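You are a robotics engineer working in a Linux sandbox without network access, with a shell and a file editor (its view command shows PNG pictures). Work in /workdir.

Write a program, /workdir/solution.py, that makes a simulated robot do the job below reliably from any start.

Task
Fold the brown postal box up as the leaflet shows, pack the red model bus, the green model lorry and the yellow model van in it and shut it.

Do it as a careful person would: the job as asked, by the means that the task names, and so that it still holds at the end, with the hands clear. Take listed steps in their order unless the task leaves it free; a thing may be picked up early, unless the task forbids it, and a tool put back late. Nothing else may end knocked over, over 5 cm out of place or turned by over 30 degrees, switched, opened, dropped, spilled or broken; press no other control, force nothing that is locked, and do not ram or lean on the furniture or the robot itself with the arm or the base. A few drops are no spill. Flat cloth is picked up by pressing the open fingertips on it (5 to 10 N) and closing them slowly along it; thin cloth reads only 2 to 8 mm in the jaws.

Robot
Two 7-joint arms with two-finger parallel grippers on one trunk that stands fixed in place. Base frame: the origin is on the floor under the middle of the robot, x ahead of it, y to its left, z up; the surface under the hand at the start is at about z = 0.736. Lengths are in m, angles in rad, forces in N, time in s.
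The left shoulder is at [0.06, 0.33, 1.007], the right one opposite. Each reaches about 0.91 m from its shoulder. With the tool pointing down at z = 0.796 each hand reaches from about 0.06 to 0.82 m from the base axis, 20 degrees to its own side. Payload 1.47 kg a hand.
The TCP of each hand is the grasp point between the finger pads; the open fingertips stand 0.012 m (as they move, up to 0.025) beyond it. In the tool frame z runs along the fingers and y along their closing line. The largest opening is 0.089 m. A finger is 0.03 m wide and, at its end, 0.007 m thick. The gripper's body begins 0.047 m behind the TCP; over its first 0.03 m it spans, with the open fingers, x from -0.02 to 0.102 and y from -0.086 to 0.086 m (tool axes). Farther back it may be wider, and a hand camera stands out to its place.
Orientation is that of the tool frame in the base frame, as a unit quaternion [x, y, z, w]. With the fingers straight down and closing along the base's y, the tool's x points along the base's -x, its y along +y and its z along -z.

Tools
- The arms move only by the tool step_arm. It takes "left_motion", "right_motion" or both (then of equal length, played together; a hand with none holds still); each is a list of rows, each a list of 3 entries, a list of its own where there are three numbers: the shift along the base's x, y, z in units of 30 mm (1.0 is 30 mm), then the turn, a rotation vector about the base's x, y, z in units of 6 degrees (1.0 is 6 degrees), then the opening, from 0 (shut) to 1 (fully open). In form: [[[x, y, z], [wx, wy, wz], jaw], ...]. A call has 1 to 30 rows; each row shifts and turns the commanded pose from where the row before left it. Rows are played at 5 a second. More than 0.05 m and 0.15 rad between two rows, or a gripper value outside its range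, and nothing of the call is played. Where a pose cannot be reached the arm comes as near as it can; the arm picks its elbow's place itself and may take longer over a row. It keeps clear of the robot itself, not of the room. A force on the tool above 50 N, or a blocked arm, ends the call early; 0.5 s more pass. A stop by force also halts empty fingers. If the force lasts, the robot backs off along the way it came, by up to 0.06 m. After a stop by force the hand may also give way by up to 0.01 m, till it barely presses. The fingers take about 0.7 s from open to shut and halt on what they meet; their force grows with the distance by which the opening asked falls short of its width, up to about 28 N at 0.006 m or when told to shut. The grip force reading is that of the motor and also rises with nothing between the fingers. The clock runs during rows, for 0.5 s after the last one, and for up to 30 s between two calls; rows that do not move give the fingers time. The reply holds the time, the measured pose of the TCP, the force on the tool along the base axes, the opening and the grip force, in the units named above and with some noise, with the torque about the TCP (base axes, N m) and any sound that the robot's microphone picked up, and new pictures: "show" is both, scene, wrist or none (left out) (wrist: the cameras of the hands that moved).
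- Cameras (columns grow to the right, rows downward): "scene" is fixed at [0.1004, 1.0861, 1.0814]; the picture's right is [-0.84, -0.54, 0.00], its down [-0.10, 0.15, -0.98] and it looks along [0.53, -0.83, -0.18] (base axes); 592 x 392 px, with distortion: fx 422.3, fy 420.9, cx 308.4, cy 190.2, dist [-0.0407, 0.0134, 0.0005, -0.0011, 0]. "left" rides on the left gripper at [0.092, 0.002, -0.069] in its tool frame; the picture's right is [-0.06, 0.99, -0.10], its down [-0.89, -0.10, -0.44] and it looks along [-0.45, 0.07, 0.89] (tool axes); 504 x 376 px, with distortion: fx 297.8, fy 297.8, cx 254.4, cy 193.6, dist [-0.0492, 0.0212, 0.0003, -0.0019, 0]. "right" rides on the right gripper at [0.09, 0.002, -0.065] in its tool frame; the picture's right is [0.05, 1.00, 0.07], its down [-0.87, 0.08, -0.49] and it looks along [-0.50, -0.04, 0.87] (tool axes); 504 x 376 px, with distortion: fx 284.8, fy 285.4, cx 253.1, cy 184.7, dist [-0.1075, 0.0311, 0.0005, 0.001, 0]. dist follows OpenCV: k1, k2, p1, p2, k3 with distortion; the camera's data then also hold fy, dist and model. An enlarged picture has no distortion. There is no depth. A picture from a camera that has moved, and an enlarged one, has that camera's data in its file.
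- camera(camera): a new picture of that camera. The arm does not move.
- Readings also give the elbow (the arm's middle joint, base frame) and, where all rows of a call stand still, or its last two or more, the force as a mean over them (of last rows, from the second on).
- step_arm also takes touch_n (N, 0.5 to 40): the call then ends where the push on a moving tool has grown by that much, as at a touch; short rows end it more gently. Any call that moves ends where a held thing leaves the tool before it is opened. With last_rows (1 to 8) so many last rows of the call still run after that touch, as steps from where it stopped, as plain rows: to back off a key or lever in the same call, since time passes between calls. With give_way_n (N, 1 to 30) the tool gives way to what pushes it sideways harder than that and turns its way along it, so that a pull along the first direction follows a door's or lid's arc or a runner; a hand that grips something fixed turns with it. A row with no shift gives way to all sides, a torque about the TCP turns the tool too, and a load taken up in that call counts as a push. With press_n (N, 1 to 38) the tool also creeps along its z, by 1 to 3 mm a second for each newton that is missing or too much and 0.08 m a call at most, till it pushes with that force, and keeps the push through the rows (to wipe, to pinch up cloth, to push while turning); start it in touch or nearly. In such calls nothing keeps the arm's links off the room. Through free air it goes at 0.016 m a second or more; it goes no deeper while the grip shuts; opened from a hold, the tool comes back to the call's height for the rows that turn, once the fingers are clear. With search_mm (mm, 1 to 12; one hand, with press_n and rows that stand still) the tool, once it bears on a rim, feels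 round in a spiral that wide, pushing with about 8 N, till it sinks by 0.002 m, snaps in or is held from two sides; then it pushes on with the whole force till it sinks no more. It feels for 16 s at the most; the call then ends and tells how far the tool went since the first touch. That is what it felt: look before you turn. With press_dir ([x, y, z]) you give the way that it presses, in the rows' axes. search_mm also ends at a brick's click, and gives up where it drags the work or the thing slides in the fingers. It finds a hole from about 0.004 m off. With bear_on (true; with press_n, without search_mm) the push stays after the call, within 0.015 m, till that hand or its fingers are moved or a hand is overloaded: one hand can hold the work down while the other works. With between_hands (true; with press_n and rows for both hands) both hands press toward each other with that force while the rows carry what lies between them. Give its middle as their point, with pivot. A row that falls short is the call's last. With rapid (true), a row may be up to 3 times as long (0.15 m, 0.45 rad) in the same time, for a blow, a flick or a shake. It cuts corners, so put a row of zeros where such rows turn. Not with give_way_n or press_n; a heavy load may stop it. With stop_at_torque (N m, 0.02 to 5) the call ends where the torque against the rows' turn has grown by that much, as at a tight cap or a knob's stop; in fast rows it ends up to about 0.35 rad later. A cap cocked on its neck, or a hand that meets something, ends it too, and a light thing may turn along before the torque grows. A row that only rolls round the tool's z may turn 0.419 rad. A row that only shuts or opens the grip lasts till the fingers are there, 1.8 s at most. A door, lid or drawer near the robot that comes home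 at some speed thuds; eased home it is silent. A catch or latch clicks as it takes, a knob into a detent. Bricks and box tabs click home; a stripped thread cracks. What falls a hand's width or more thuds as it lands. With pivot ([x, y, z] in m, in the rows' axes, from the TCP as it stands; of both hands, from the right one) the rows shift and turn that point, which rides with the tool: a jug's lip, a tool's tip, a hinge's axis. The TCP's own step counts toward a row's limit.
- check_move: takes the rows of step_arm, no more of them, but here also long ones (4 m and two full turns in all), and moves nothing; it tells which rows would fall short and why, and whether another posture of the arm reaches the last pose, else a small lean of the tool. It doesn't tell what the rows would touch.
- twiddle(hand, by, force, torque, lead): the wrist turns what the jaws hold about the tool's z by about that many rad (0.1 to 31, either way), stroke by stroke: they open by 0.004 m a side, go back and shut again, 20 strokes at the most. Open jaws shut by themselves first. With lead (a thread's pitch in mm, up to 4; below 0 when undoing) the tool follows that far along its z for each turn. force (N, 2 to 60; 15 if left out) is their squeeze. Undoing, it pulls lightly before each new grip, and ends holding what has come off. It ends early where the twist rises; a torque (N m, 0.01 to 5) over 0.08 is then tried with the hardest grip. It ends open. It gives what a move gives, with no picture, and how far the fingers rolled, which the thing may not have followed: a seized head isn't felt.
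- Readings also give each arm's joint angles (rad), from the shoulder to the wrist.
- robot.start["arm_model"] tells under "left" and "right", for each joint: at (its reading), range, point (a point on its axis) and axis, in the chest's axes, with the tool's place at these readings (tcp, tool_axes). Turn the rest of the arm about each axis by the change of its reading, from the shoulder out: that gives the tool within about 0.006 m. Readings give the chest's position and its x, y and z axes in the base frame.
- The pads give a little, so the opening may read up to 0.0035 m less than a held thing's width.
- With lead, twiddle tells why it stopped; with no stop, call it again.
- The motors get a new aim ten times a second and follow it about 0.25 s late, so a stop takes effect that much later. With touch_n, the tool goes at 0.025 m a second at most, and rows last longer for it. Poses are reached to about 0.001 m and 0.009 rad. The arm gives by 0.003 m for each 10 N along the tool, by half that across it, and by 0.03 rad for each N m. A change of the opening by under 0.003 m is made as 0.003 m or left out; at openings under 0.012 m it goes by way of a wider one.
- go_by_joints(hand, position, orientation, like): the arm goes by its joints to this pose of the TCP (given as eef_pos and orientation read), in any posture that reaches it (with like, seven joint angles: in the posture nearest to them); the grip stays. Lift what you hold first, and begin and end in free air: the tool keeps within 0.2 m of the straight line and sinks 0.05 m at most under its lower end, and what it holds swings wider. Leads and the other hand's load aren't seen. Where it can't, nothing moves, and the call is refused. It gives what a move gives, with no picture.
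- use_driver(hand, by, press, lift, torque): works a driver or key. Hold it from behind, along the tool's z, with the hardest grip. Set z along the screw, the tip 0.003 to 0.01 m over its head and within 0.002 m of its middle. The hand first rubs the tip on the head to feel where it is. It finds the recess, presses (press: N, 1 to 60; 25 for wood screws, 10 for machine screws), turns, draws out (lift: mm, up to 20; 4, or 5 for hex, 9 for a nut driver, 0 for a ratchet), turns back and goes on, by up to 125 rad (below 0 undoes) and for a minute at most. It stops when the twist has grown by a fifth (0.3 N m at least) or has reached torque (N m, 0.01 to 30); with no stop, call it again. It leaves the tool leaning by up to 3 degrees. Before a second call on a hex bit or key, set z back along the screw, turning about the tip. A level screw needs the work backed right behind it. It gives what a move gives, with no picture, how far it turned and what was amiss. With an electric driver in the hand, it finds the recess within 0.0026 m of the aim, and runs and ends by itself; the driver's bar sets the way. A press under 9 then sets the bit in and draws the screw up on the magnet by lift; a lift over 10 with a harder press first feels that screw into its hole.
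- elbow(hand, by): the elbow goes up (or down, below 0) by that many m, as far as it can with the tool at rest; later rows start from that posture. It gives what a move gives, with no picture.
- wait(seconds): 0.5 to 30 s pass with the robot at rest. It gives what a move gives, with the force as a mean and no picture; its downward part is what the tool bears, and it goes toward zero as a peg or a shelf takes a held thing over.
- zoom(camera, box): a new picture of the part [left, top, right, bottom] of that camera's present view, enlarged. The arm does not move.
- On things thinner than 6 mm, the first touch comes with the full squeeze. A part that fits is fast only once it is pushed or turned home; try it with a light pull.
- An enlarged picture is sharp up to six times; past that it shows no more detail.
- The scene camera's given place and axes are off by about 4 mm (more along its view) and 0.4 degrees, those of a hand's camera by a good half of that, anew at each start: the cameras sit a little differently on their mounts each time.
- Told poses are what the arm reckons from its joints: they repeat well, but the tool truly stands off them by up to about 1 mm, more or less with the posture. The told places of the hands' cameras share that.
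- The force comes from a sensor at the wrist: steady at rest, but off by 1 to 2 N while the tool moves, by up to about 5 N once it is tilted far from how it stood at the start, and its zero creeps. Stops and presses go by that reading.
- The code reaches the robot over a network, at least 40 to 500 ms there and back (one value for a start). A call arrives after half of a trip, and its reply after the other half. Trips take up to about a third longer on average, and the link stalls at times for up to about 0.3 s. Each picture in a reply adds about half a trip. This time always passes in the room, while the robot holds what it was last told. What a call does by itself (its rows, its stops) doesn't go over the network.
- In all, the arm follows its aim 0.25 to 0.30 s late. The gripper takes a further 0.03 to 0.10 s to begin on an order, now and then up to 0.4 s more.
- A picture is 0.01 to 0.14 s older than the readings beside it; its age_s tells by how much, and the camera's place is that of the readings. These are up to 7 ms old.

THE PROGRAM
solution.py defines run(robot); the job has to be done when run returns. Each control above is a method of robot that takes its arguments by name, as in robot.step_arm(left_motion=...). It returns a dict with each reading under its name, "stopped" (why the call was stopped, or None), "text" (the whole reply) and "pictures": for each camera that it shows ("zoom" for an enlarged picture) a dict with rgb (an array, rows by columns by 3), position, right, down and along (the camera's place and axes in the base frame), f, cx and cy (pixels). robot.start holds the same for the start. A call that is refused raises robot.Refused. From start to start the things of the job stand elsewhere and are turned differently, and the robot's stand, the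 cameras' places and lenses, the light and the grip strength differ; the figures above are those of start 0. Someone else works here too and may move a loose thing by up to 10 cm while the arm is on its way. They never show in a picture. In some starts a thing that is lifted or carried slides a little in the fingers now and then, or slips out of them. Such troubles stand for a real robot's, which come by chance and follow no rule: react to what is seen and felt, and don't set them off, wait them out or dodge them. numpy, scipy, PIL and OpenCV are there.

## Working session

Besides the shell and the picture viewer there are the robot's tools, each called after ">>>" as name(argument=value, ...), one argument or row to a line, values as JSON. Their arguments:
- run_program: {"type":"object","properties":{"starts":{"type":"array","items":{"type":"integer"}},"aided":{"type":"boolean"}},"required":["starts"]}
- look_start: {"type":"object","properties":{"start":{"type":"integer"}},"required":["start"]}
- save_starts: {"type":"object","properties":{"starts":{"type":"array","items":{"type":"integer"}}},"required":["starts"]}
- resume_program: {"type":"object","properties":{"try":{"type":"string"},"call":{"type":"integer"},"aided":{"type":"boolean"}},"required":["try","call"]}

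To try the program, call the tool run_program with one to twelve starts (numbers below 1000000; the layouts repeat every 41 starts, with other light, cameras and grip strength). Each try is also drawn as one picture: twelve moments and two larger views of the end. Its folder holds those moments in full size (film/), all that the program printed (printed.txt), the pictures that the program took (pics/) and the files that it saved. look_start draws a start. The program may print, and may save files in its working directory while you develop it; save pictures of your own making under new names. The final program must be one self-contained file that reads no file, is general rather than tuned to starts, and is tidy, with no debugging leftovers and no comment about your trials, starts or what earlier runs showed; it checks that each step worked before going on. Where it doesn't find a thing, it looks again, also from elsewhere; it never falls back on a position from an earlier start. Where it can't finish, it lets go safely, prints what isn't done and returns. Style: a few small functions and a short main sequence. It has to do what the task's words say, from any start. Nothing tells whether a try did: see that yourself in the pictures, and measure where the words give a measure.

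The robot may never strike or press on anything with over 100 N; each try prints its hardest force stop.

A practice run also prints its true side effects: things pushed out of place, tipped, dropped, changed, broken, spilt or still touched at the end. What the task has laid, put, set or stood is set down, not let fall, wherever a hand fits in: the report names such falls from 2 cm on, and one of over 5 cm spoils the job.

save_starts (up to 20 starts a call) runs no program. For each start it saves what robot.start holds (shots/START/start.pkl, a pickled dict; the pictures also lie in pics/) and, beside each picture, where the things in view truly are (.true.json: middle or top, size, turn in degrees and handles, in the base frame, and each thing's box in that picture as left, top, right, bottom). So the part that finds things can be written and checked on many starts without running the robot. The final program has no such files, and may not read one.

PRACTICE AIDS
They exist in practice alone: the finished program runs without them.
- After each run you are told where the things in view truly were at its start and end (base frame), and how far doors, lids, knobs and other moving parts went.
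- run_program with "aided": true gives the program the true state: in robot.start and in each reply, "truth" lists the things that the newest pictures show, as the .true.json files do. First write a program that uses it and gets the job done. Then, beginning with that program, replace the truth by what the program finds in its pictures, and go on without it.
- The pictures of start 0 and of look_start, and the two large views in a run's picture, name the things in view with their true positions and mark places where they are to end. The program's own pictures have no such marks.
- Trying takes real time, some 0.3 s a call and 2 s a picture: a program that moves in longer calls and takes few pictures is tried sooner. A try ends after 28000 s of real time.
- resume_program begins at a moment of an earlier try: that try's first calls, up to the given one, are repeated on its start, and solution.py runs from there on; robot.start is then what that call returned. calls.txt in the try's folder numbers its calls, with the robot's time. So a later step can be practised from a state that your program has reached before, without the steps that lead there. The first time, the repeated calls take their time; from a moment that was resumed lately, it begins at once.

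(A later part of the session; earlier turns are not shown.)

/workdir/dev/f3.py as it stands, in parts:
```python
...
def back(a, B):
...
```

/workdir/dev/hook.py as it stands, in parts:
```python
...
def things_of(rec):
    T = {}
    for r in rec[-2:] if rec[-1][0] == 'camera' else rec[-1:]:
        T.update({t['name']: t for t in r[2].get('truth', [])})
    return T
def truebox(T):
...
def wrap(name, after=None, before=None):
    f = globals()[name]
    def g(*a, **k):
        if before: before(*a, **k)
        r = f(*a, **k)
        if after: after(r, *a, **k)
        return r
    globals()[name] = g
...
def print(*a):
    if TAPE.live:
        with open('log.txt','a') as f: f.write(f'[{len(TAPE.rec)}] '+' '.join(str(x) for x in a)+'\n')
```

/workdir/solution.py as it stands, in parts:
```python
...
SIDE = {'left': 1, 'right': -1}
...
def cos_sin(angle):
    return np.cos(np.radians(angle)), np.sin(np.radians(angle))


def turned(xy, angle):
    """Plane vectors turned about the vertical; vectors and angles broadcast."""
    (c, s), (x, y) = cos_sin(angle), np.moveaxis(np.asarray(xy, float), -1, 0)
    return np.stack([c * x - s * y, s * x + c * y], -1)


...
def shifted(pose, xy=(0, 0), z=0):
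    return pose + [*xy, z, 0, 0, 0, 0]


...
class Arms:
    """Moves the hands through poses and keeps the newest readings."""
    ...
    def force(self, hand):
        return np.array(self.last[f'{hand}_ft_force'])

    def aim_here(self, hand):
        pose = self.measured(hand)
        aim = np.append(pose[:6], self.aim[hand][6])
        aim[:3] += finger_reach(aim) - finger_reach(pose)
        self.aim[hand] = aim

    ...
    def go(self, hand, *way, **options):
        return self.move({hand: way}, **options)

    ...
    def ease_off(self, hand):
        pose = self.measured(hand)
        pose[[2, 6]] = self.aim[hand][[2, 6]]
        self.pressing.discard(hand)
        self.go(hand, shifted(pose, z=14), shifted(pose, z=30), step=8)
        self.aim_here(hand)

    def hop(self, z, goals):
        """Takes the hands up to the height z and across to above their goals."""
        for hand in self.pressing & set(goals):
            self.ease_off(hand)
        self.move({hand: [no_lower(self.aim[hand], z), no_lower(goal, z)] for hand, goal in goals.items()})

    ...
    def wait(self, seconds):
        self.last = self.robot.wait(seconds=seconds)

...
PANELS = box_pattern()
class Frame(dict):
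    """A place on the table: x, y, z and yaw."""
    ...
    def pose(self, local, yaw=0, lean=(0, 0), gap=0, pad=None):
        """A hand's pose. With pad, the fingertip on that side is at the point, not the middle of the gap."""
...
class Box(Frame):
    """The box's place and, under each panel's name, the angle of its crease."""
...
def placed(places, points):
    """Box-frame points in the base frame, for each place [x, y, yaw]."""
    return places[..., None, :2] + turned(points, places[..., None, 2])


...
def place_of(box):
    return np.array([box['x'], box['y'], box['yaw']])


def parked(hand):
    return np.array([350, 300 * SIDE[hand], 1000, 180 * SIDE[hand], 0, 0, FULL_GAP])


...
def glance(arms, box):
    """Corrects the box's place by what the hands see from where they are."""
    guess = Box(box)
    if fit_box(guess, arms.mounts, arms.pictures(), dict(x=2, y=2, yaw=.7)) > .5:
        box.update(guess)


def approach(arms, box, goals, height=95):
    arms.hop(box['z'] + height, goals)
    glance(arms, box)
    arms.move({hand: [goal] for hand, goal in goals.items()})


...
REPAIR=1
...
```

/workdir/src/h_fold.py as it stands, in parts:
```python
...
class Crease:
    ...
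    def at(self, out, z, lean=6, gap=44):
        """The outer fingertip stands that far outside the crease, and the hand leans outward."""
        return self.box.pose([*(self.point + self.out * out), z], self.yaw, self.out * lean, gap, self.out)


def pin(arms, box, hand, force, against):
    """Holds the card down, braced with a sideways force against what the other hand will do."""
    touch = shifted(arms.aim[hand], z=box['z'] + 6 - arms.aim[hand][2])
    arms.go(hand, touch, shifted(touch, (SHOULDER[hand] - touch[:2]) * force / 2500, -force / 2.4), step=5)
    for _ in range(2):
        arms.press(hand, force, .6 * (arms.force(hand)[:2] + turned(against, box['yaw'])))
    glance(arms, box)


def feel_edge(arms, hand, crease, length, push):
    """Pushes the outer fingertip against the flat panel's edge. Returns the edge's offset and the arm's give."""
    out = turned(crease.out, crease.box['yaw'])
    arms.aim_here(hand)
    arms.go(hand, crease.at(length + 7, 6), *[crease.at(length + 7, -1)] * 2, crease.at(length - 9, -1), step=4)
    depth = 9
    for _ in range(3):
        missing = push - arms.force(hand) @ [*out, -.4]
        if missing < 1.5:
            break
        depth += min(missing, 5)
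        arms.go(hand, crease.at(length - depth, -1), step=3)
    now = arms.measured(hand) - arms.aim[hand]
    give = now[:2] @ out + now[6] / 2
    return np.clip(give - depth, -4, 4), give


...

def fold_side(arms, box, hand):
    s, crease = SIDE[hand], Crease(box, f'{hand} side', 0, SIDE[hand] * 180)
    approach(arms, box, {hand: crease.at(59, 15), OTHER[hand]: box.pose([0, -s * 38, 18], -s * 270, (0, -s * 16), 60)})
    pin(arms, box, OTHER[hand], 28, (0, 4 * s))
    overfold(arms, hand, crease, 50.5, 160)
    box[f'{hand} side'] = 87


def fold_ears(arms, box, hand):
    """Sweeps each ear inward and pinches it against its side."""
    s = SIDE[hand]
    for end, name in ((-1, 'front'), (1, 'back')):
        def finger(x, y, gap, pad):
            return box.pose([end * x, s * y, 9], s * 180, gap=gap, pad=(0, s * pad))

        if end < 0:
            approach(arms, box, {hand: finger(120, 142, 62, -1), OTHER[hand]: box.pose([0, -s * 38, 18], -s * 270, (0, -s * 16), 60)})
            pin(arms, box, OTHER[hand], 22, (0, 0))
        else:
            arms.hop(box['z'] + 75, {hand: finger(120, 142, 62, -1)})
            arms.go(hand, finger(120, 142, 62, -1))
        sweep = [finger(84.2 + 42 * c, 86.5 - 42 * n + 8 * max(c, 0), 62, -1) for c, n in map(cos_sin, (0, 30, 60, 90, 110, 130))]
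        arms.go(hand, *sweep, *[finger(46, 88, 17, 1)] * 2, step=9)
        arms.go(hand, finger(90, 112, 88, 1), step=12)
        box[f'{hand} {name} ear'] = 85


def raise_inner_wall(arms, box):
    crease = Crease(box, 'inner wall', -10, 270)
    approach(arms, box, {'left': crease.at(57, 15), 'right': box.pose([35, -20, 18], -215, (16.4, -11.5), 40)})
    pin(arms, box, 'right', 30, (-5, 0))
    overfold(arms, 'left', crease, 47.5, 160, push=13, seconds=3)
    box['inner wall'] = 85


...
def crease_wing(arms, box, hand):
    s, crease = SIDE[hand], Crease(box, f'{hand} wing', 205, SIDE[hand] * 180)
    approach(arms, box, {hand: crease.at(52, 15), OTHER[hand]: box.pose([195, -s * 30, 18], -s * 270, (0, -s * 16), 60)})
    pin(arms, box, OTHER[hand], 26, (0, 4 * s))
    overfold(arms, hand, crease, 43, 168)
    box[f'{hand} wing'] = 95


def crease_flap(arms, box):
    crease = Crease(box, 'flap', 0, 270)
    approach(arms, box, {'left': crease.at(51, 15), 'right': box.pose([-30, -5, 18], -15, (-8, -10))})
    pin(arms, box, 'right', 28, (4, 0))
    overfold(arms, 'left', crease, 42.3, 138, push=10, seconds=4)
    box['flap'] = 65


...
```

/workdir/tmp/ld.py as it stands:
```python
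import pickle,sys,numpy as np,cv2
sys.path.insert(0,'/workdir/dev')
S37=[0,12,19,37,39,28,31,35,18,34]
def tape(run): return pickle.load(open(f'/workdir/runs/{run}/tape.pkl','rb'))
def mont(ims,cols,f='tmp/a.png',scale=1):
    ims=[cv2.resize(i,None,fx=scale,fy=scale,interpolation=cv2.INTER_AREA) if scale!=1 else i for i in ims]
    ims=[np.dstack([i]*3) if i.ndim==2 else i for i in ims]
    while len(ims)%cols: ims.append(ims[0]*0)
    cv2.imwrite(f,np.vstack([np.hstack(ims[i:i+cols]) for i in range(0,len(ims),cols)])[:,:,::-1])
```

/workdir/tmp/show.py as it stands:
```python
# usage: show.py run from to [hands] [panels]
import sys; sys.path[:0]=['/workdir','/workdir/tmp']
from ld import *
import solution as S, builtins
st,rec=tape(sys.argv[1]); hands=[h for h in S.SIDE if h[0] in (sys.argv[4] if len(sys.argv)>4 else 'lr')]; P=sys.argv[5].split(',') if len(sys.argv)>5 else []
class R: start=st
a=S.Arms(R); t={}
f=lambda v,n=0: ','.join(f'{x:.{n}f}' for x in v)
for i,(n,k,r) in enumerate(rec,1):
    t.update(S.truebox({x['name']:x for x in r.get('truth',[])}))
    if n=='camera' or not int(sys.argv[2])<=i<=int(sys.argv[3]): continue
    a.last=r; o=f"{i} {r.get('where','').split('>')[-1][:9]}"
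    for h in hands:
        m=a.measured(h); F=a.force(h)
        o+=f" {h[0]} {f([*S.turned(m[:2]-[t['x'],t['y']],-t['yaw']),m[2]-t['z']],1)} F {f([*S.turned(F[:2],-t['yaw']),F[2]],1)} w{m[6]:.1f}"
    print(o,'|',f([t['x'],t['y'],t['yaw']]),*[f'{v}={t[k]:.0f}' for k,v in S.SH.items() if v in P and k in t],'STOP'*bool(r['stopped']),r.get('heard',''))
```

```bash
cd /workdir && python3 - <<'E'
p='src/h_fold.py'; s=open(p).read()
a=s.index('def feel_edge'); b=s.index('def fold_side')
s=s[:a]+'''def prise_up(arms, hand, crease, length):
    """Presses a fingertip against the flat panel's edge and lifts it far enough that it stays ajar."""
    out = turned(crease.out, crease.box['yaw'])
    arms.aim_here(hand)
    arms.go(hand, crease.at(length + 7, 6), *[crease.at(length + 7, -1)] * 2, crease.at(length - 9, -1), step=4)
    depth = 9
    for _ in range(2):
        missing = 12 - arms.force(hand) @ [*out, -.4]
        if missing > 1.5:
            depth += min(missing, 4)
            arms.go(hand, crease.at(length - depth, -1), step=3)
    arms.go(hand, *(crease.at((length - depth) * c + s, 1 + (length - 4) * s - c) for c, s in map(cos_sin, range(5, 56, 5))), step=7)
    arms.go(hand, crease.at(length + 4, .7 * length, 20), crease.at(length + 4, 2, 20), step=10)


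def overfold(arms, hand, crease, length, angle, seconds=5):
    """Pushes the panel round its crease to the angle, holds it there and lets it spring back."""
    def arc(turn):
        c, s = cos_sin(turn)
        return crease.at((length - 10) * c + 1.5 * s, 2 + (length - 10) * s - c,
                         np.interp(turn, [60, 150], [20, 28]), np.interp(turn, [60, 130], [44, 24]))

    prise_up(arms, hand, crease, length)
    arms.go(hand, *map(arc, np.linspace(0, angle, 20)), step=7)
    arms.wait(seconds)
    arms.go(hand, arc(125), crease.at(0, length - 10, 15, 30), crease.at(30, length - 5, 6, 60), step=10)


'''+s[b:]
s=s.replace("    glance(arms, box)\n","").replace("160, push=13, seconds=3","155, seconds=3").replace("138, push=10, seconds=4","130, seconds=4").replace("50.5, 160","50.5, 158")
s=s.replace("finger(120, 142, 62, -1)","finger(120, 138, 14, -1)")
s=s.replace("8 * max(c, 0), 62, -1) for c, n","8 * max(c, 0), min(62, 104 - 72 * c), -1) for c, n")
open(p,'w').write(s)
E
cat > dev/x1.py <<'E'

def tb(arms, box):
    box.update({k: v for k, v in truebox({t['name']: t for t in arms.last['truth']}).items() if k in ('x','y','z','yaw')})
def run(robot):
    arms = Arms(robot); box = Box(dict.fromkeys(PANELS, 0)); tb(arms, box)
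    globals()['glance'] = lambda *a: 0
    if box['x'] > 560:
        def test(tag, d, yaw, gap, z, step, **kw):
            now = place_of(box); mid = placed(now, [(59, 0)])[0]
            way = [np.append(mid + k * np.array(d[:2]) - turned((59, 0), now[2] + k * d[2]), now[2] + k * d[2]) for k in np.linspace(0, 1, 7)]
            poses = [Frame(x=x, y=y, z=box['z'], yaw=t).pose([190, 0, z], yaw, gap=gap) for x, y, t in way]
            up = shifted(poses[0], z=15 - z)
            arms.hop(box['z'] + 20, {'left': up}); arms.go('left', up)
            arms.go('left', poses[0], poses[0], step=5); F0 = arms.force('left')
            arms.go('left', *poses, step=step, **kw); F1 = arms.force('left')
            arms.ease_off('left'); tb(arms, box)
            print(tag, d, 'got', (placed(place_of(box), [(59, 0)])[0] - mid).round(), round(box['yaw'] - now[2], 1), F0, F1)
        p = box.pose([0, 0, 15], 270); approach(arms, box, {'left': p, 'right': parked('right')})
        arms.go('left', shifted(p, z=-21), step=5); arms.go('left', shifted(p, (-140, 0), -21), step=10); arms.ease_off('left'); print(place_of(box)); tb(arms, box); print(place_of(box))
        for a in ((270, 84, -8, 10), (270, 84, -8, 4), (180, 84, -8, 10), (270, 84, -1, 4)):
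            for d in ((-60, 0, 0), (60, 0, 0), (0, 0, 30), (0, 0, -30)): test(a, d, *a)
        for d in ((-60, 0, 0), (60, 0, 0), (0, 0, 30), (0, 0, -30)): test('press', d, 270, 84, -4, 10, press_n=12, press_dir=[0, 0, -1])
    else:
        def ov(r, arms, *a, **k): print('over', [round(v) for k, v in truebox(things_of(TAPE.rec[:-1])).items() if k == CUR], TAPE.rec[-2][2][a[0] + '_ft_force'], 'rest', [round(v) for k, v in truebox(things_of(TAPE.rec)).items() if k == CUR]); tb(arms, box)
        wrap('overfold', ov); wrap('prise_up', lambda r, *a: print('ajar', CUR, truebox(things_of(TAPE.rec)).get(CUR)))
        for h in SIDE: CUR = h + ' side'; fold_side(arms, box, h)
        for h in SIDE: fold_ears(arms, box, h); tb(arms, box)
        CUR = 'inner wall'; raise_inner_wall(arms, box); print(truebox(things_of(TAPE.rec)))
        p = box.pose([0, 0, 15], 270); approach(arms, box, {'left': p, 'right': parked('right')})
        arms.go('left', shifted(p, z=-21), step=5); arms.go('left', shifted(p, (-70, 0), -21), step=10); arms.ease_off('left'); tb(arms, box)
        for h in SIDE: CUR = h + ' wing'; crease_wing(arms, box, h)
        CUR = 'flap'; crease_flap(arms, box)
E
cat > mk2 <<'E'
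#!/bin/bash
# usage: [X=dev/exp.py] mk2 final | mk2 REPAIR(0/1) [run call]
cd /workdir; cat src/*.py $X > solution.py
if [ "$1" != final ]; then
echo "REPAIR=$1" >> solution.py
if [ -n "$2" ]; then echo "RESUME=('$2',$3)" >> solution.py; else echo "RESUME=None" >> solution.py; fi
cat dev/hook.py >> solution.py; fi; python3 -c "import solution"
E
X=dev/x1.py ./mk2 1
```

```text
Traceback (most recent call last):
  File "<string>", line 1, in <module>
    import solution
  File "/workdir/solution.py", line 818, in <module>
    wrap('feel_edge', lambda r, *a: print('  edge', np.round(r, 1)))
    ~~~~^^^^^^^^^^^^^^^^^^^^^^^^^^^^^^^^^^^^^^^^^^^^^^^^^^^^^^^^^^^^
  File "/workdir/solution.py", line 792, in wrap
    f = globals()[name]
        ~~~~~~~~~^^^^^^
KeyError: 'feel_edge'
```

>>> run_program(
  starts=[0,4],
  aided=true,
)

```text
start 0: the program crashed; ended at 0 s after 0 calls; force stops 0; side effects: none; picture: runs/039_start0/film.png
truly, at the start (base frame, m): brown postal box middle [0.596, 0.17, 0.738], turned -88.0 degrees; red model bus middle [0.505, -0.164, 0.755], turned -89.0 degrees; brown postal box inside top [0.597, 0.17, 0.739], turned -88.0 degrees; green model lorry middle [0.561, -0.149, 0.756], turned 75.0 degrees; yellow model van middle [0.455, -0.15, 0.756], turned -73.0 degrees; model board middle [0.5, -0.164, 0.741], turned -89.0 degrees; brown postal box inner wall middle [0.441, 0.166, 0.738], turned to -0.0 degrees (shut 90.0, open 0.0); brown postal box wall top middle [0.47, 0.167, 0.738], turned to -0.0 degrees (shut 90.0, open 0.0); brown postal box front wall middle [0.499, 0.167, 0.738], turned to -0.0 degrees (shut 90.0, open 0.0); brown postal box left front ear middle [0.495, 0.279, 0.738], turned to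 -0.0 degrees (shut 90.0, open 0.0); brown postal box right front ear middle [0.501, 0.056, 0.738], turned to -0.0 degrees (shut 90.0, open 0.0); brown postal box left side middle [0.593, 0.282, 0.738], turned to -0.0 degrees (shut 90.0, open 0.0); brown postal box right side middle [0.599, 0.058, 0.738], turned to -0.0 degrees (shut 90.0, open 0.0); brown postal box back wall middle [0.693, 0.173, 0.738], turned to -0.0 degrees (shut 90.0, open 0.0); brown postal box left back ear middle [0.689, 0.285, 0.738], turned to 0.0 degrees (shut 90.0, open 0.0); props drawer middle [0.549, -0.586, 0.668], slid to 0.0 (shut 0.0, open 0.328)
truly, at the end (base frame, m): brown postal box middle [0.596, 0.17, 0.738], turned -88.0 degrees; red model bus middle [0.505, -0.164, 0.755], turned -89.0 degrees; brown postal box inside top [0.597, 0.17, 0.739], turned -88.0 degrees; green model lorry middle [0.561, -0.149, 0.756], turned 75.0 degrees; yellow model van middle [0.455, -0.15, 0.756], turned -73.0 degrees; model board middle [0.5, -0.164, 0.741], turned -89.0 degrees; brown postal box inner wall middle [0.441, 0.166, 0.738], turned to -0.0 degrees (shut 90.0, open 0.0); brown postal box wall top middle [0.47, 0.167, 0.738], turned to -0.0 degrees (shut 90.0, open 0.0); brown postal box front wall middle [0.499, 0.167, 0.738], turned to -0.0 degrees (shut 90.0, open 0.0); brown postal box left front ear middle [0.495, 0.279, 0.738], turned to -0.0 degrees (shut 90.0, open 0.0); brown postal box right front ear middle [0.501, 0.056, 0.738], turned to -0.0 degrees (shut 90.0, open 0.0); brown postal box left side middle [0.593, 0.282, 0.738], turned to -0.0 degrees (shut 90.0, open 0.0); brown postal box right side middle [0.599, 0.058, 0.738], turned to -0.0 degrees (shut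 90.0, open 0.0); brown postal box back wall middle [0.693, 0.173, 0.738], turned to -0.0 degrees (shut 90.0, open 0.0); brown postal box left back ear middle [0.689, 0.285, 0.738], turned to 0.0 degrees (shut 90.0, open 0.0); props drawer middle [0.549, -0.586, 0.668], slid to 0.0 (shut 0.0, open 0.328)
truly, parts that move: brown postal box inner wall turns from 90 (shut) to 0 (open) degrees: -0 at the start, -0 to -0 on the way, -0 at the end; brown postal box wall top turns from 90 (shut) to 0 (open) degrees: -0 at the start, -0 to -0 on the way, -0 at the end; brown postal box front wall turns from 90 (shut) to 0 (open) degrees: -0 at the start, -0 to -0 on the way, -0 at the end; brown postal box left front ear turns from 90 (shut) to 0 (open) degrees: -0 at the start, -0 to -0 on the way, -0 at the end; brown postal box right front ear turns from 90 (shut) to 0 (open) degrees: -0 at the start, -0 to -0 on the way, -0 at the end; brown postal box left side turns from 90 (shut) to 0 (open) degrees: -0 at the start, -0 to -0 on the way, -0 at the end; brown postal box right side turns from 90 (shut) to 0 (open) degrees: -0 at the start, -0 to -0 on the way, -0 at the end; brown postal box back wall turns from 90 (shut) to 0 (open) degrees: -0 at the start, -0 to -0 on the way, -0 at the end
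Traceback (most recent call last):
  File "solution.py", line 818, in <module>
    wrap('feel_edge', lambda r, *a: print('  edge', np.round(r, 1)))
    ~~~~^^^^^^^^^^^^^^^^^^^^^^^^^^^^^^^^^^^^^^^^^^^^^^^^^^^^^^^^^^^^
  File "solution.py", line 792, in wrap
    f = globals()[name]
        ~~~~~~~~~^^^^^^
KeyError: 'feel_edge'

start 4: the program crashed; ended at 0 s after 0 calls; force stops 0; side effects: none; picture: runs/039_start4/film.png
truly, at the start (base frame, m): brown postal box middle [0.47, 0.114, 0.745], turned -87.0 degrees; red model bus middle [0.377, -0.203, 0.763], turned 48.0 degrees; brown postal box inside top [0.471, 0.114, 0.747], turned -87.0 degrees; green model lorry middle [0.431, -0.237, 0.764], turned -119.0 degrees; yellow model van middle [0.509, -0.253, 0.763], turned -168.0 degrees; model board middle [0.449, -0.241, 0.748], turned 50.0 degrees; brown postal box front wall middle [0.373, 0.109, 0.745], turned to -0.0 degrees (shut 90.0, open 0.0); brown postal box wall top middle [0.344, 0.108, 0.745], turned to -0.0 degrees (shut 90.0, open 0.0); brown postal box inner wall middle [0.315, 0.107, 0.745], turned to -0.0 degrees (shut 90.0, open 0.0); brown postal box right front ear middle [0.377, -0.002, 0.745], turned to -0.0 degrees (shut 90.0, open 0.0); brown postal box right side middle [0.475, 0.002, 0.745], turned to -0.0 degrees (shut 90.0, open 0.0); brown postal box left front ear middle [0.367, 0.221, 0.745], turned to -0.0 degrees (shut 90.0, open 0.0); brown postal box left side middle [0.465, 0.226, 0.745], turned to -0.0 degrees (shut 90.0, open 0.0); brown postal box right back ear middle [0.571, 0.006, 0.745], turned to 0.0 degrees (shut 90.0, open 0.0); brown postal box back wall middle [0.567, 0.118, 0.745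], turned to -0.0 degrees (shut 90.0, open 0.0); brown postal box left back ear middle [0.561, 0.23, 0.745], turned to 0.0 degrees (shut 90.0, open 0.0)
truly, at the end (base frame, m): brown postal box middle [0.47, 0.114, 0.745], turned -87.0 degrees; red model bus middle [0.377, -0.203, 0.763], turned 48.0 degrees; brown postal box inside top [0.471, 0.114, 0.747], turned -87.0 degrees; green model lorry middle [0.431, -0.237, 0.764], turned -119.0 degrees; yellow model van middle [0.509, -0.253, 0.763], turned -168.0 degrees; model board middle [0.449, -0.241, 0.748], turned 50.0 degrees; brown postal box front wall middle [0.373, 0.109, 0.745], turned to -0.0 degrees (shut 90.0, open 0.0); brown postal box wall top middle [0.344, 0.108, 0.745], turned to -0.0 degrees (shut 90.0, open 0.0); brown postal box inner wall middle [0.315, 0.107, 0.745], turned to -0.0 degrees (shut 90.0, open 0.0); brown postal box right front ear middle [0.377, -0.002, 0.745], turned to -0.0 degrees (shut 90.0, open 0.0); brown postal box right side middle [0.475, 0.002, 0.745], turned to -0.0 degrees (shut 90.0, open 0.0); brown postal box left front ear middle [0.367, 0.221, 0.745], turned to -0.0 degrees (shut 90.0, open 0.0); brown postal box left side middle [0.465, 0.226, 0.745], turned to -0.0 degrees (shut 90.0, open 0.0); brown postal box right back ear middle [0.571, 0.006, 0.745], turned to 0.0 degrees (shut 90.0, open 0.0); brown postal box back wall middle [0.567, 0.118, 0.745], turned to -0.0 degrees (shut 90.0, open 0.0); brown postal box left back ear middle [0.561, 0.23, 0.745], turned to 0.0 degrees (shut 90.0, open 0.0)
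truly, parts that move: brown postal box front wall turns from 90 (shut) to 0 (open) degrees: -0 at the start, -0 to -0 on the way, -0 at the end; brown postal box wall top turns from 90 (shut) to 0 (open) degrees: -0 at the start, -0 to -0 on the way, -0 at the end; brown postal box inner wall turns from 90 (shut) to 0 (open) degrees: -0 at the start, -0 to -0 on the way, -0 at the end; brown postal box right front ear turns from 90 (shut) to 0 (open) degrees: -0 at the start, -0 to -0 on the way, -0 at the end; brown postal box right side turns from 90 (shut) to 0 (open) degrees: -0 at the start, -0 to -0 on the way, -0 at the end; brown postal box left front ear turns from 90 (shut) to 0 (open) degrees: -0 at the start, -0 to -0 on the way, -0 at the end; brown postal box left side turns from 90 (shut) to 0 (open) degrees: -0 at the start, -0 to -0 on the way, -0 at the end; brown postal box right back ear turns from 90 (shut) to 0 (open) degrees: 0 at the start, 0 to 0 on the way, 0 at the end
Traceback (most recent call last):
  File "solution.py", line 818, in <module>
    wrap('feel_edge', lambda r, *a: print('  edge', np.round(r, 1)))
    ~~~~^^^^^^^^^^^^^^^^^^^^^^^^^^^^^^^^^^^^^^^^^^^^^^^^^^^^^^^^^^^^
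  File "solution.py", line 792, in wrap
    f = globals()[name]
        ~~~~~~~~~^^^^^^
KeyError: 'feel_edge'
```

```bash
cd /workdir; for s in 0 4; do echo == $s; cat runs/039_start$s/log.txt; done
```

```text
== 0
== 4cat: runs/039_start0/log.txt: No such file or directory
cat: runs/039_start4/log.txt: No such file or directory
```

```bash
cd /workdir && sed -i "/^wrap('feel_edge'/d" dev/hook.py && X=dev/x1.py ./mk2 1 && echo ok
```

```text
ok
```

>>> run_program(
  starts=[0,4],
  aided=true,
)

```text
start 0: the program ran to its end; ended at 220 s after 126 calls; force stops 0; side effects: none; picture: runs/040_start0/film.png
truly, at the start (base frame, m): brown postal box middle [0.596, 0.17, 0.738], turned -88.0 degrees; red model bus middle [0.505, -0.164, 0.755], turned -89.0 degrees; brown postal box inside top [0.597, 0.17, 0.739], turned -88.0 degrees; green model lorry middle [0.561, -0.149, 0.756], turned 75.0 degrees; yellow model van middle [0.455, -0.15, 0.756], turned -73.0 degrees; model board middle [0.5, -0.164, 0.741], turned -89.0 degrees; brown postal box inner wall middle [0.441, 0.166, 0.738], turned to -0.0 degrees (shut 90.0, open 0.0); brown postal box wall top middle [0.47, 0.167, 0.738], turned to -0.0 degrees (shut 90.0, open 0.0); brown postal box front wall middle [0.499, 0.167, 0.738], turned to -0.0 degrees (shut 90.0, open 0.0); brown postal box left front ear middle [0.495, 0.279, 0.738], turned to -0.0 degrees (shut 90.0, open 0.0); brown postal box right front ear middle [0.501, 0.056, 0.738], turned to -0.0 degrees (shut 90.0, open 0.0); brown postal box left side middle [0.593, 0.282, 0.738], turned to -0.0 degrees (shut 90.0, open 0.0); brown postal box right side middle [0.599, 0.058, 0.738], turned to -0.0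 degrees (shut 90.0, open 0.0); brown postal box back wall middle [0.693, 0.173, 0.738], turned to -0.0 degrees (shut 90.0, open 0.0); brown postal box left back ear middle [0.689, 0.285, 0.738], turned to 0.0 degrees (shut 90.0, open 0.0); props drawer middle [0.549, -0.586, 0.668], slid to 0.0 (shut 0.0, open 0.328)
truly, at the end (base frame, m): brown postal box middle [0.501, 0.17, 0.738], turned -91.0 degrees; red model bus middle [0.505, -0.164, 0.755], turned -89.0 degrees; brown postal box inside top [0.503, 0.17, 0.739], turned -91.0 degrees; green model lorry middle [0.561, -0.149, 0.756], turned 75.0 degrees; yellow model van middle [0.455, -0.15, 0.756], turned -73.0 degrees; brown postal box lid middle [0.691, 0.165, 0.738], turned to 0.0 degrees (shut 90.0, open 0.0); brown postal box right lid wing middle [0.691, 0.064, 0.738], turned to 0.1 degrees (shut 90.0, open 0.0); brown postal box back wall middle [0.599, 0.167, 0.738], turned to 0.1 degrees (shut 90.0, open 0.0); brown postal box lid flap middle [0.778, 0.163, 0.738], turned to 0.1 degrees (shut 90.0, open 0.0); brown postal box left lid wing middle [0.696, 0.267, 0.738], turned to 0.1 degrees (shut 90.0, open 0.0); brown postal box right back ear middle [0.596, 0.055, 0.738], turned to 0.1 degrees (shut 90.0, open 0.0); brown postal box left back ear middle [0.601, 0.279, 0.738], turned to 0.1 degrees (shut 90.0, open 0.0); brown postal box right side middle [0.499, 0.057, 0.738], turned to 0.0 degrees (shut 90.0, open 0.0); brown postal box left side middle [0.504, 0.282, 0.738], turned to 0.1 degrees (shut 90.0, open 0.0); brown postal box front wall middle [0.404, 0.172, 0.738], turned to -0.3 degrees (shut 90.0, open 0.0); brown postal box right front ear middle [0.401, 0.06, 0.738], turned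 to -0.0 degrees (shut 90.0, open 0.0)
truly, parts that move: brown postal box inner wall turns from 90 (shut) to 0 (open) degrees: -0 at the start, -0 to -0 on the way, -0 at the end; brown postal box wall top turns from 90 (shut) to 0 (open) degrees: -0 at the start, -0 to -0 on the way, 0 at the end; brown postal box front wall turns from 90 (shut) to 0 (open) degrees: -0 at the start, -0.4 to -0 on the way, -0.3 at the end; brown postal box left front ear turns from 90 (shut) to 0 (open) degrees: -0 at the start, -0 to -0 on the way, -0 at the end; brown postal box right front ear turns from 90 (shut) to 0 (open) degrees: -0 at the start, -0 to -0 on the way, -0 at the end; brown postal box left side turns from 90 (shut) to 0 (open) degrees: -0 at the start, -0 to 0.1 on the way, 0.1 at the end; brown postal box right side turns from 90 (shut) to 0 (open) degrees: -0 at the start, -0 to -0 on the way, 0 at the end; brown postal box back wall turns from 90 (shut) to 0 (open) degrees: -0 at the start, -0 to 0.1 on the way, 0.1 at the end

start 4: the program ran to its end; ended at 159 s after 63 calls; force stops 1, the hardest at 51 N; side effects: flat box is still touched; picture: runs/040_start4/film.png
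truly, at the start (base frame, m): brown postal box middle [0.47, 0.114, 0.745], turned -87.0 degrees; red model bus middle [0.377, -0.203, 0.763], turned 48.0 degrees; brown postal box inside top [0.471, 0.114, 0.747], turned -87.0 degrees; green model lorry middle [0.431, -0.237, 0.764], turned -119.0 degrees; yellow model van middle [0.509, -0.253, 0.763], turned -168.0 degrees; model board middle [0.449, -0.241, 0.748], turned 50.0 degrees; brown postal box front wall middle [0.373, 0.109, 0.745], turned to -0.0 degrees (shut 90.0, open 0.0); brown postal box wall top middle [0.344, 0.108, 0.745], turned to -0.0 degrees (shut 90.0, open 0.0); brown postal box inner wall middle [0.315, 0.107, 0.745], turned to -0.0 degrees (shut 90.0, open 0.0); brown postal box right front ear middle [0.377, -0.002, 0.745], turned to -0.0 degrees (shut 90.0, open 0.0); brown postal box right side middle [0.475, 0.002, 0.745], turned to -0.0 degrees (shut 90.0, open 0.0); brown postal box left front ear middle [0.367, 0.221, 0.745], turned to -0.0 degrees (shut 90.0, open 0.0); brown postal box left side middle [0.465, 0.226, 0.745], turned to -0.0 degrees (shut 90.0, open 0.0); brown postal box right back ear middle [0.571, 0.006, 0.745], turned to 0.0 degrees (shut 90.0, open 0.0); brown postal box back wall middle [0.567, 0.118, 0.745], turned to -0.0 degrees (shut 90.0, open 0.0); brown postal box left back ear middle [0.561, 0.23, 0.745], turned to 0.0 degrees (shut 90.0, open 0.0)
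truly, at the end (base frame, m): brown postal box middle [0.471, 0.114, 0.745], turned -87.0 degrees; red model bus middle [0.377, -0.203, 0.763], turned 48.0 degrees; brown postal box inside top [0.473, 0.115, 0.747], turned -87.0 degrees; green model lorry middle [0.431, -0.237, 0.764], turned -119.0 degrees; yellow model van middle [0.509, -0.253, 0.763], turned -168.0 degrees; brown postal box inner wall middle [0.316, 0.107, 0.745], turned to -0.0 degrees (shut 90.0, open 0.0); brown postal box right back ear middle [0.545, 0.058, 0.772], turned to 82.6 degrees (shut 90.0, open 0.0); brown postal box wall top middle [0.345, 0.108, 0.745], turned to -0.0 degrees (shut 90.0, open 0.0); brown postal box back wall middle [0.568, 0.119, 0.745], turned to 0.0 degrees (shut 90.0, open 0.0); brown postal box front wall middle [0.374, 0.11, 0.745], turned to 0.0 degrees (shut 90.0, open 0.0); brown postal box right side middle [0.475, 0.027, 0.771], turned to 87.1 degrees (shut 90.0, open 0.0); brown postal box left back ear middle [0.54, 0.177, 0.772], turned to 83.1 degrees (shut 90.0, open 0.0); brown postal box right front ear middle [0.402, 0.052, 0.772], turned to 83.9 degrees (shut 90.0, open 0.0); brown postal box left front ear middle [0.396, 0.17, 0.772], turned to 83.1 degrees (shut 90.0, open 0.0); brown postal box left side middle [0.467, 0.202, 0.771], turned to 87.3 degrees (shut 90.0, open 0.0); brown postal box lid middle [0.66, 0.123, 0.745], turned to -0.0 degrees (shut 90.0, open 0.0)
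truly, parts that move: brown postal box front wall turns from 90 (shut) to 0 (open) degrees: -0 at the start, -0 to -0 on the way, 0 at the end; brown postal box wall top turns from 90 (shut) to 0 (open) degrees: -0 at the start, -0 to -0 on the way, -0 at the end; brown postal box inner wall turns from 90 (shut) to 0 (open) degrees: -0 at the start, -0 to -0 on the way, -0 at the end; brown postal box right front ear turns from 90 (shut) to 0 (open) degrees: -0 at the start, -50.1 to 159.4 on the way, 83.9 at the end; brown postal box right side turns from 90 (shut) to 0 (open) degrees: -0 at the start, -0 to 152.3 on the way, 87.1 at the end; brown postal box left front ear turns from 90 (shut) to 0 (open) degrees: -0 at the start, -47.1 to 158.7 on the way, 83.1 at the end; brown postal box left side turns from 90 (shut) to 0 (open) degrees: -0 at the start, -0 to 151.5 on the way, 87.3 at the end; brown postal box right back ear turns from 90 (shut) to 0 (open) degrees: 0 at the start, -50.1 to 159.2 on the way, 82.6 at the end
```

```bash
cd /workdir; for s in 0 4; do echo == $s; cat runs/040_start$s/log.txt; done
```

```text
== 0
[6] [595.6        170.2          1.63388217]
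[6] [479.4        169.4          1.07804973]
[12] (270, 84, -8, 10) (-60, 0, 0) got [-42.  -0.] 0.6 [-5.4  1.  14.5] [ 3.9  0.  10.3]
[18] (270, 84, -8, 10) (60, 0, 0) got [53. -1.] 0.0 [-5.5  0.5 16.7] [-6.7  0.2 15.3]
[25] (270, 84, -8, 10) (0, 0, 30) got [-8. 25.] 9.1 [-5.4  0.5 15. ] [ 1.2 -3.9 10. ]
[31] (270, 84, -8, 10) (0, 0, -30) got [  1. -25.] -10.4 [-4.9  0.3 13.9] [0.9 3.1 7.5]
[37] (270, 84, -8, 4) (-60, 0, 0) got [-45.   0.] 0.2 [-4.1  0.1 14.5] [ 4.8 -0.5 10.6]
[43] (270, 84, -8, 4) (60, 0, 0) got [51. -1.] 0.2 [-5.9  1.5 16.6] [-6.5  0.6 15.5]
[49] (270, 84, -8, 4) (0, 0, 30) got [-7. 26.] 9.3 [-5.1  0.6 15.1] [ 1.6 -3.2  8. ]
[55] (270, 84, -8, 4) (0, 0, -30) got [  3. -26.] -10.4 [-5.7  0.9 14.7] [1.3 3.3 7.6]
[61] (180, 84, -8, 10) (-60, 0, 0) got [-51.  -1.] 0.4 [-6.2  1.5 14.7] [4.1 0.1 9.1]
[67] (180, 84, -8, 10) (60, 0, 0) got [56. -2.] -0.2 [-6.   1.4 15.8] [-4.2 -0.1  9.2]
[74] (180, 84, -8, 10) (0, 0, 30) got [ 0. 25.] 11.5 [-6.1  1.1 14.8] [ 1.7 -5.2 13. ]
[80] (180, 84, -8, 10) (0, 0, -30) got [  8. -25.] -12.0 [-5.8  0.7 13.8] [-0.9  4.8 12.2]
[85] (270, 84, -1, 4) (-60, 0, 0) got [-41.  -0.] 0.0 [-1.5  0.6  5.3] [1.5 0.2 4. ]
[90] (270, 84, -1, 4) (60, 0, 0) got [50. -1.] 0.0 [-1.4  0.9  5. ] [-2.7 -0.2  6. ]
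[95] (270, 84, -1, 4) (0, 0, 30) got [-9. 25.] 7.6 [-1.6  0.5  5.6] [ 1.2 -1.6  4.8]
[100] (270, 84, -1, 4) (0, 0, -30) got [ -2. -25.] -7.1 [-2.5  0.   6. ] [0.4 2.6 5.6]
[106] press (-60, 0, 0) got [-43.   0.] -0.2 [-1.8  0.7  9. ] [ 4.8  0.4 11.3]
[113] press (60, 0, 0) got [53. -0.] 0.2 [-3.9  0.2 10.9] [-5.4  0.4 12.8]
[119] press (0, 0, 30) got [-6. 26.] 8.6 [-3.5  1.5 10.9] [ 2.1 -3.9 10.4]
[126] press (0, 0, -30) got [ -1. -24.] -9.7 [-3.9  0.7 10.1] [ 1.1  4.4 10.6]
[126] end 219.9 {'LS': 0, 'RS': 0, 'RFE': 0, 'LBE': 0, 'RBE': 0, 'FW': 0, 'BW': 0, 'LID': 0, 'FL': 0, 'LW': 0, 'RW': 0, 'x': 501, 'y': 170, 'yaw': -1, 'z': 736}
== 4
[9] ajar left side 21.7
[12] over [152] [-3.2, 5.1, 7.8] rest [88]
[23] ajar right side 21.7
[26] over [152] [-1.3, -4.8, 7.7] rest [89]
[62] ajar inner wall -0.0
[63]    ! raise_inner_wall>overfold stops so far: 1, the hardest at 51 N
[63]    ! raise_inner_wall>overfold stopped in row 5 (left hand): the force on the tool passed its limit at 51 N (the readings are from after the stop); the commanded pose is now the mea
[63] FAILED stopped in row 5 (left hand): the force on the tool passed its limit at 51 N (the readings are from after the stop); the commanded pose is now the measured one raise_inner_wall>overfold
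[63] end 159.3 {'LS': 87, 'RS': 87, 'LFE': 83, 'RFE': 84, 'LBE': 83, 'RBE': 83, 'FW': 0, 'WT': 0, 'IW': 0, 'BW': 0, 'LID': 0, 'x': 471, 'y': 114, 'yaw': 3, 'z': 744}
```

```bash
cd /workdir && python3 tmp/show.py 040_start4 58 63 l IW; python3 tmp/show.py 040_start4 6 12 l LS;  python3 tmp/show.py 038_start0 123 125 l IW; python3 tmp/show.py 038_start39 144 146 l IW
```

```text
58 pin l -164.3,-10.4,18.3 F 0.6,0.3,-0.6 w43.7 | 471,114,3 IW=-0  
59 pin l -164.3,-10.3,18.2 F 0.4,0.2,-0.6 w43.7 | 471,114,3 IW=-0  
60 prise_up l -158.9,-11.2,1.2 F -25.3,-0.6,13.9 w49.2 | 471,114,3 IW=0  
61 prise_up l -130.8,-9.8,38.1 F 0.1,0.4,-0.3 w44.4 | 471,114,3 IW=-0  
62 prise_up l -160.3,-10.5,9.3 F 0.4,-0.4,0.1 w44.4 | 471,114,3 IW=-0  
63 overfold l -157.5,-11.9,8.9 F 0.8,0.2,-0.1 w59.2 | 471,114,3 IW=-0 STOP 
6 pin l -0.0,122.9,17.6 F 0.1,0.3,-0.5 w44.0 | 470,114,3 LS=0  
7 prise_up l 1.3,113.2,3.4 F -0.3,13.3,5.0 w46.2 | 470,114,3 LS=-0  
8 prise_up l 1.4,95.1,42.6 F -1.0,10.3,6.0 w45.9 | 470,114,3 LS=50  
9 prise_up l 0.8,120.7,9.9 F -0.5,0.3,2.1 w44.0 | 470,114,3 LS=22  
10 overfold l 0.9,43.8,28.5 F -5.4,10.8,11.2 w24.4 | 470,114,3 LS=147  
11 overfold l 1.1,40.3,27.9 F -3.0,5.2,7.8 w23.3 | 470,114,3 LS=152  
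12 overfold l 0.8,86.1,49.2 F 0.1,0.2,-0.5 w60.3 | 470,114,3 LS=88  
123 feel_edge l -155.5,-10.4,0.9 F -13.5,-0.0,4.3 w46.0 | 548,108,2 IW=-0  
124 overfold l -156.6,-11.1,9.3 F -2.2,-0.1,-0.1 w43.2 | 548,108,2 IW=2 STOP 
125 overfold l -85.4,-11.5,23.0 F -2.7,0.0,2.2 w20.0 | 548,108,2 IW=148  
144 feel_edge l -154.4,-10.2,1.4 F -13.4,0.2,5.7 w46.4 | 452,65,-23 IW=0  
145 feel_edge l -154.3,-10.3,1.5 F -16.5,-1.4,7.9 w47.2 | 452,65,-23 IW=0  
146 overfold l -155.4,-9.7,9.0 F -2.6,0.4,0.4 w44.4 | 453,64,-23 IW=2 STOP 
```

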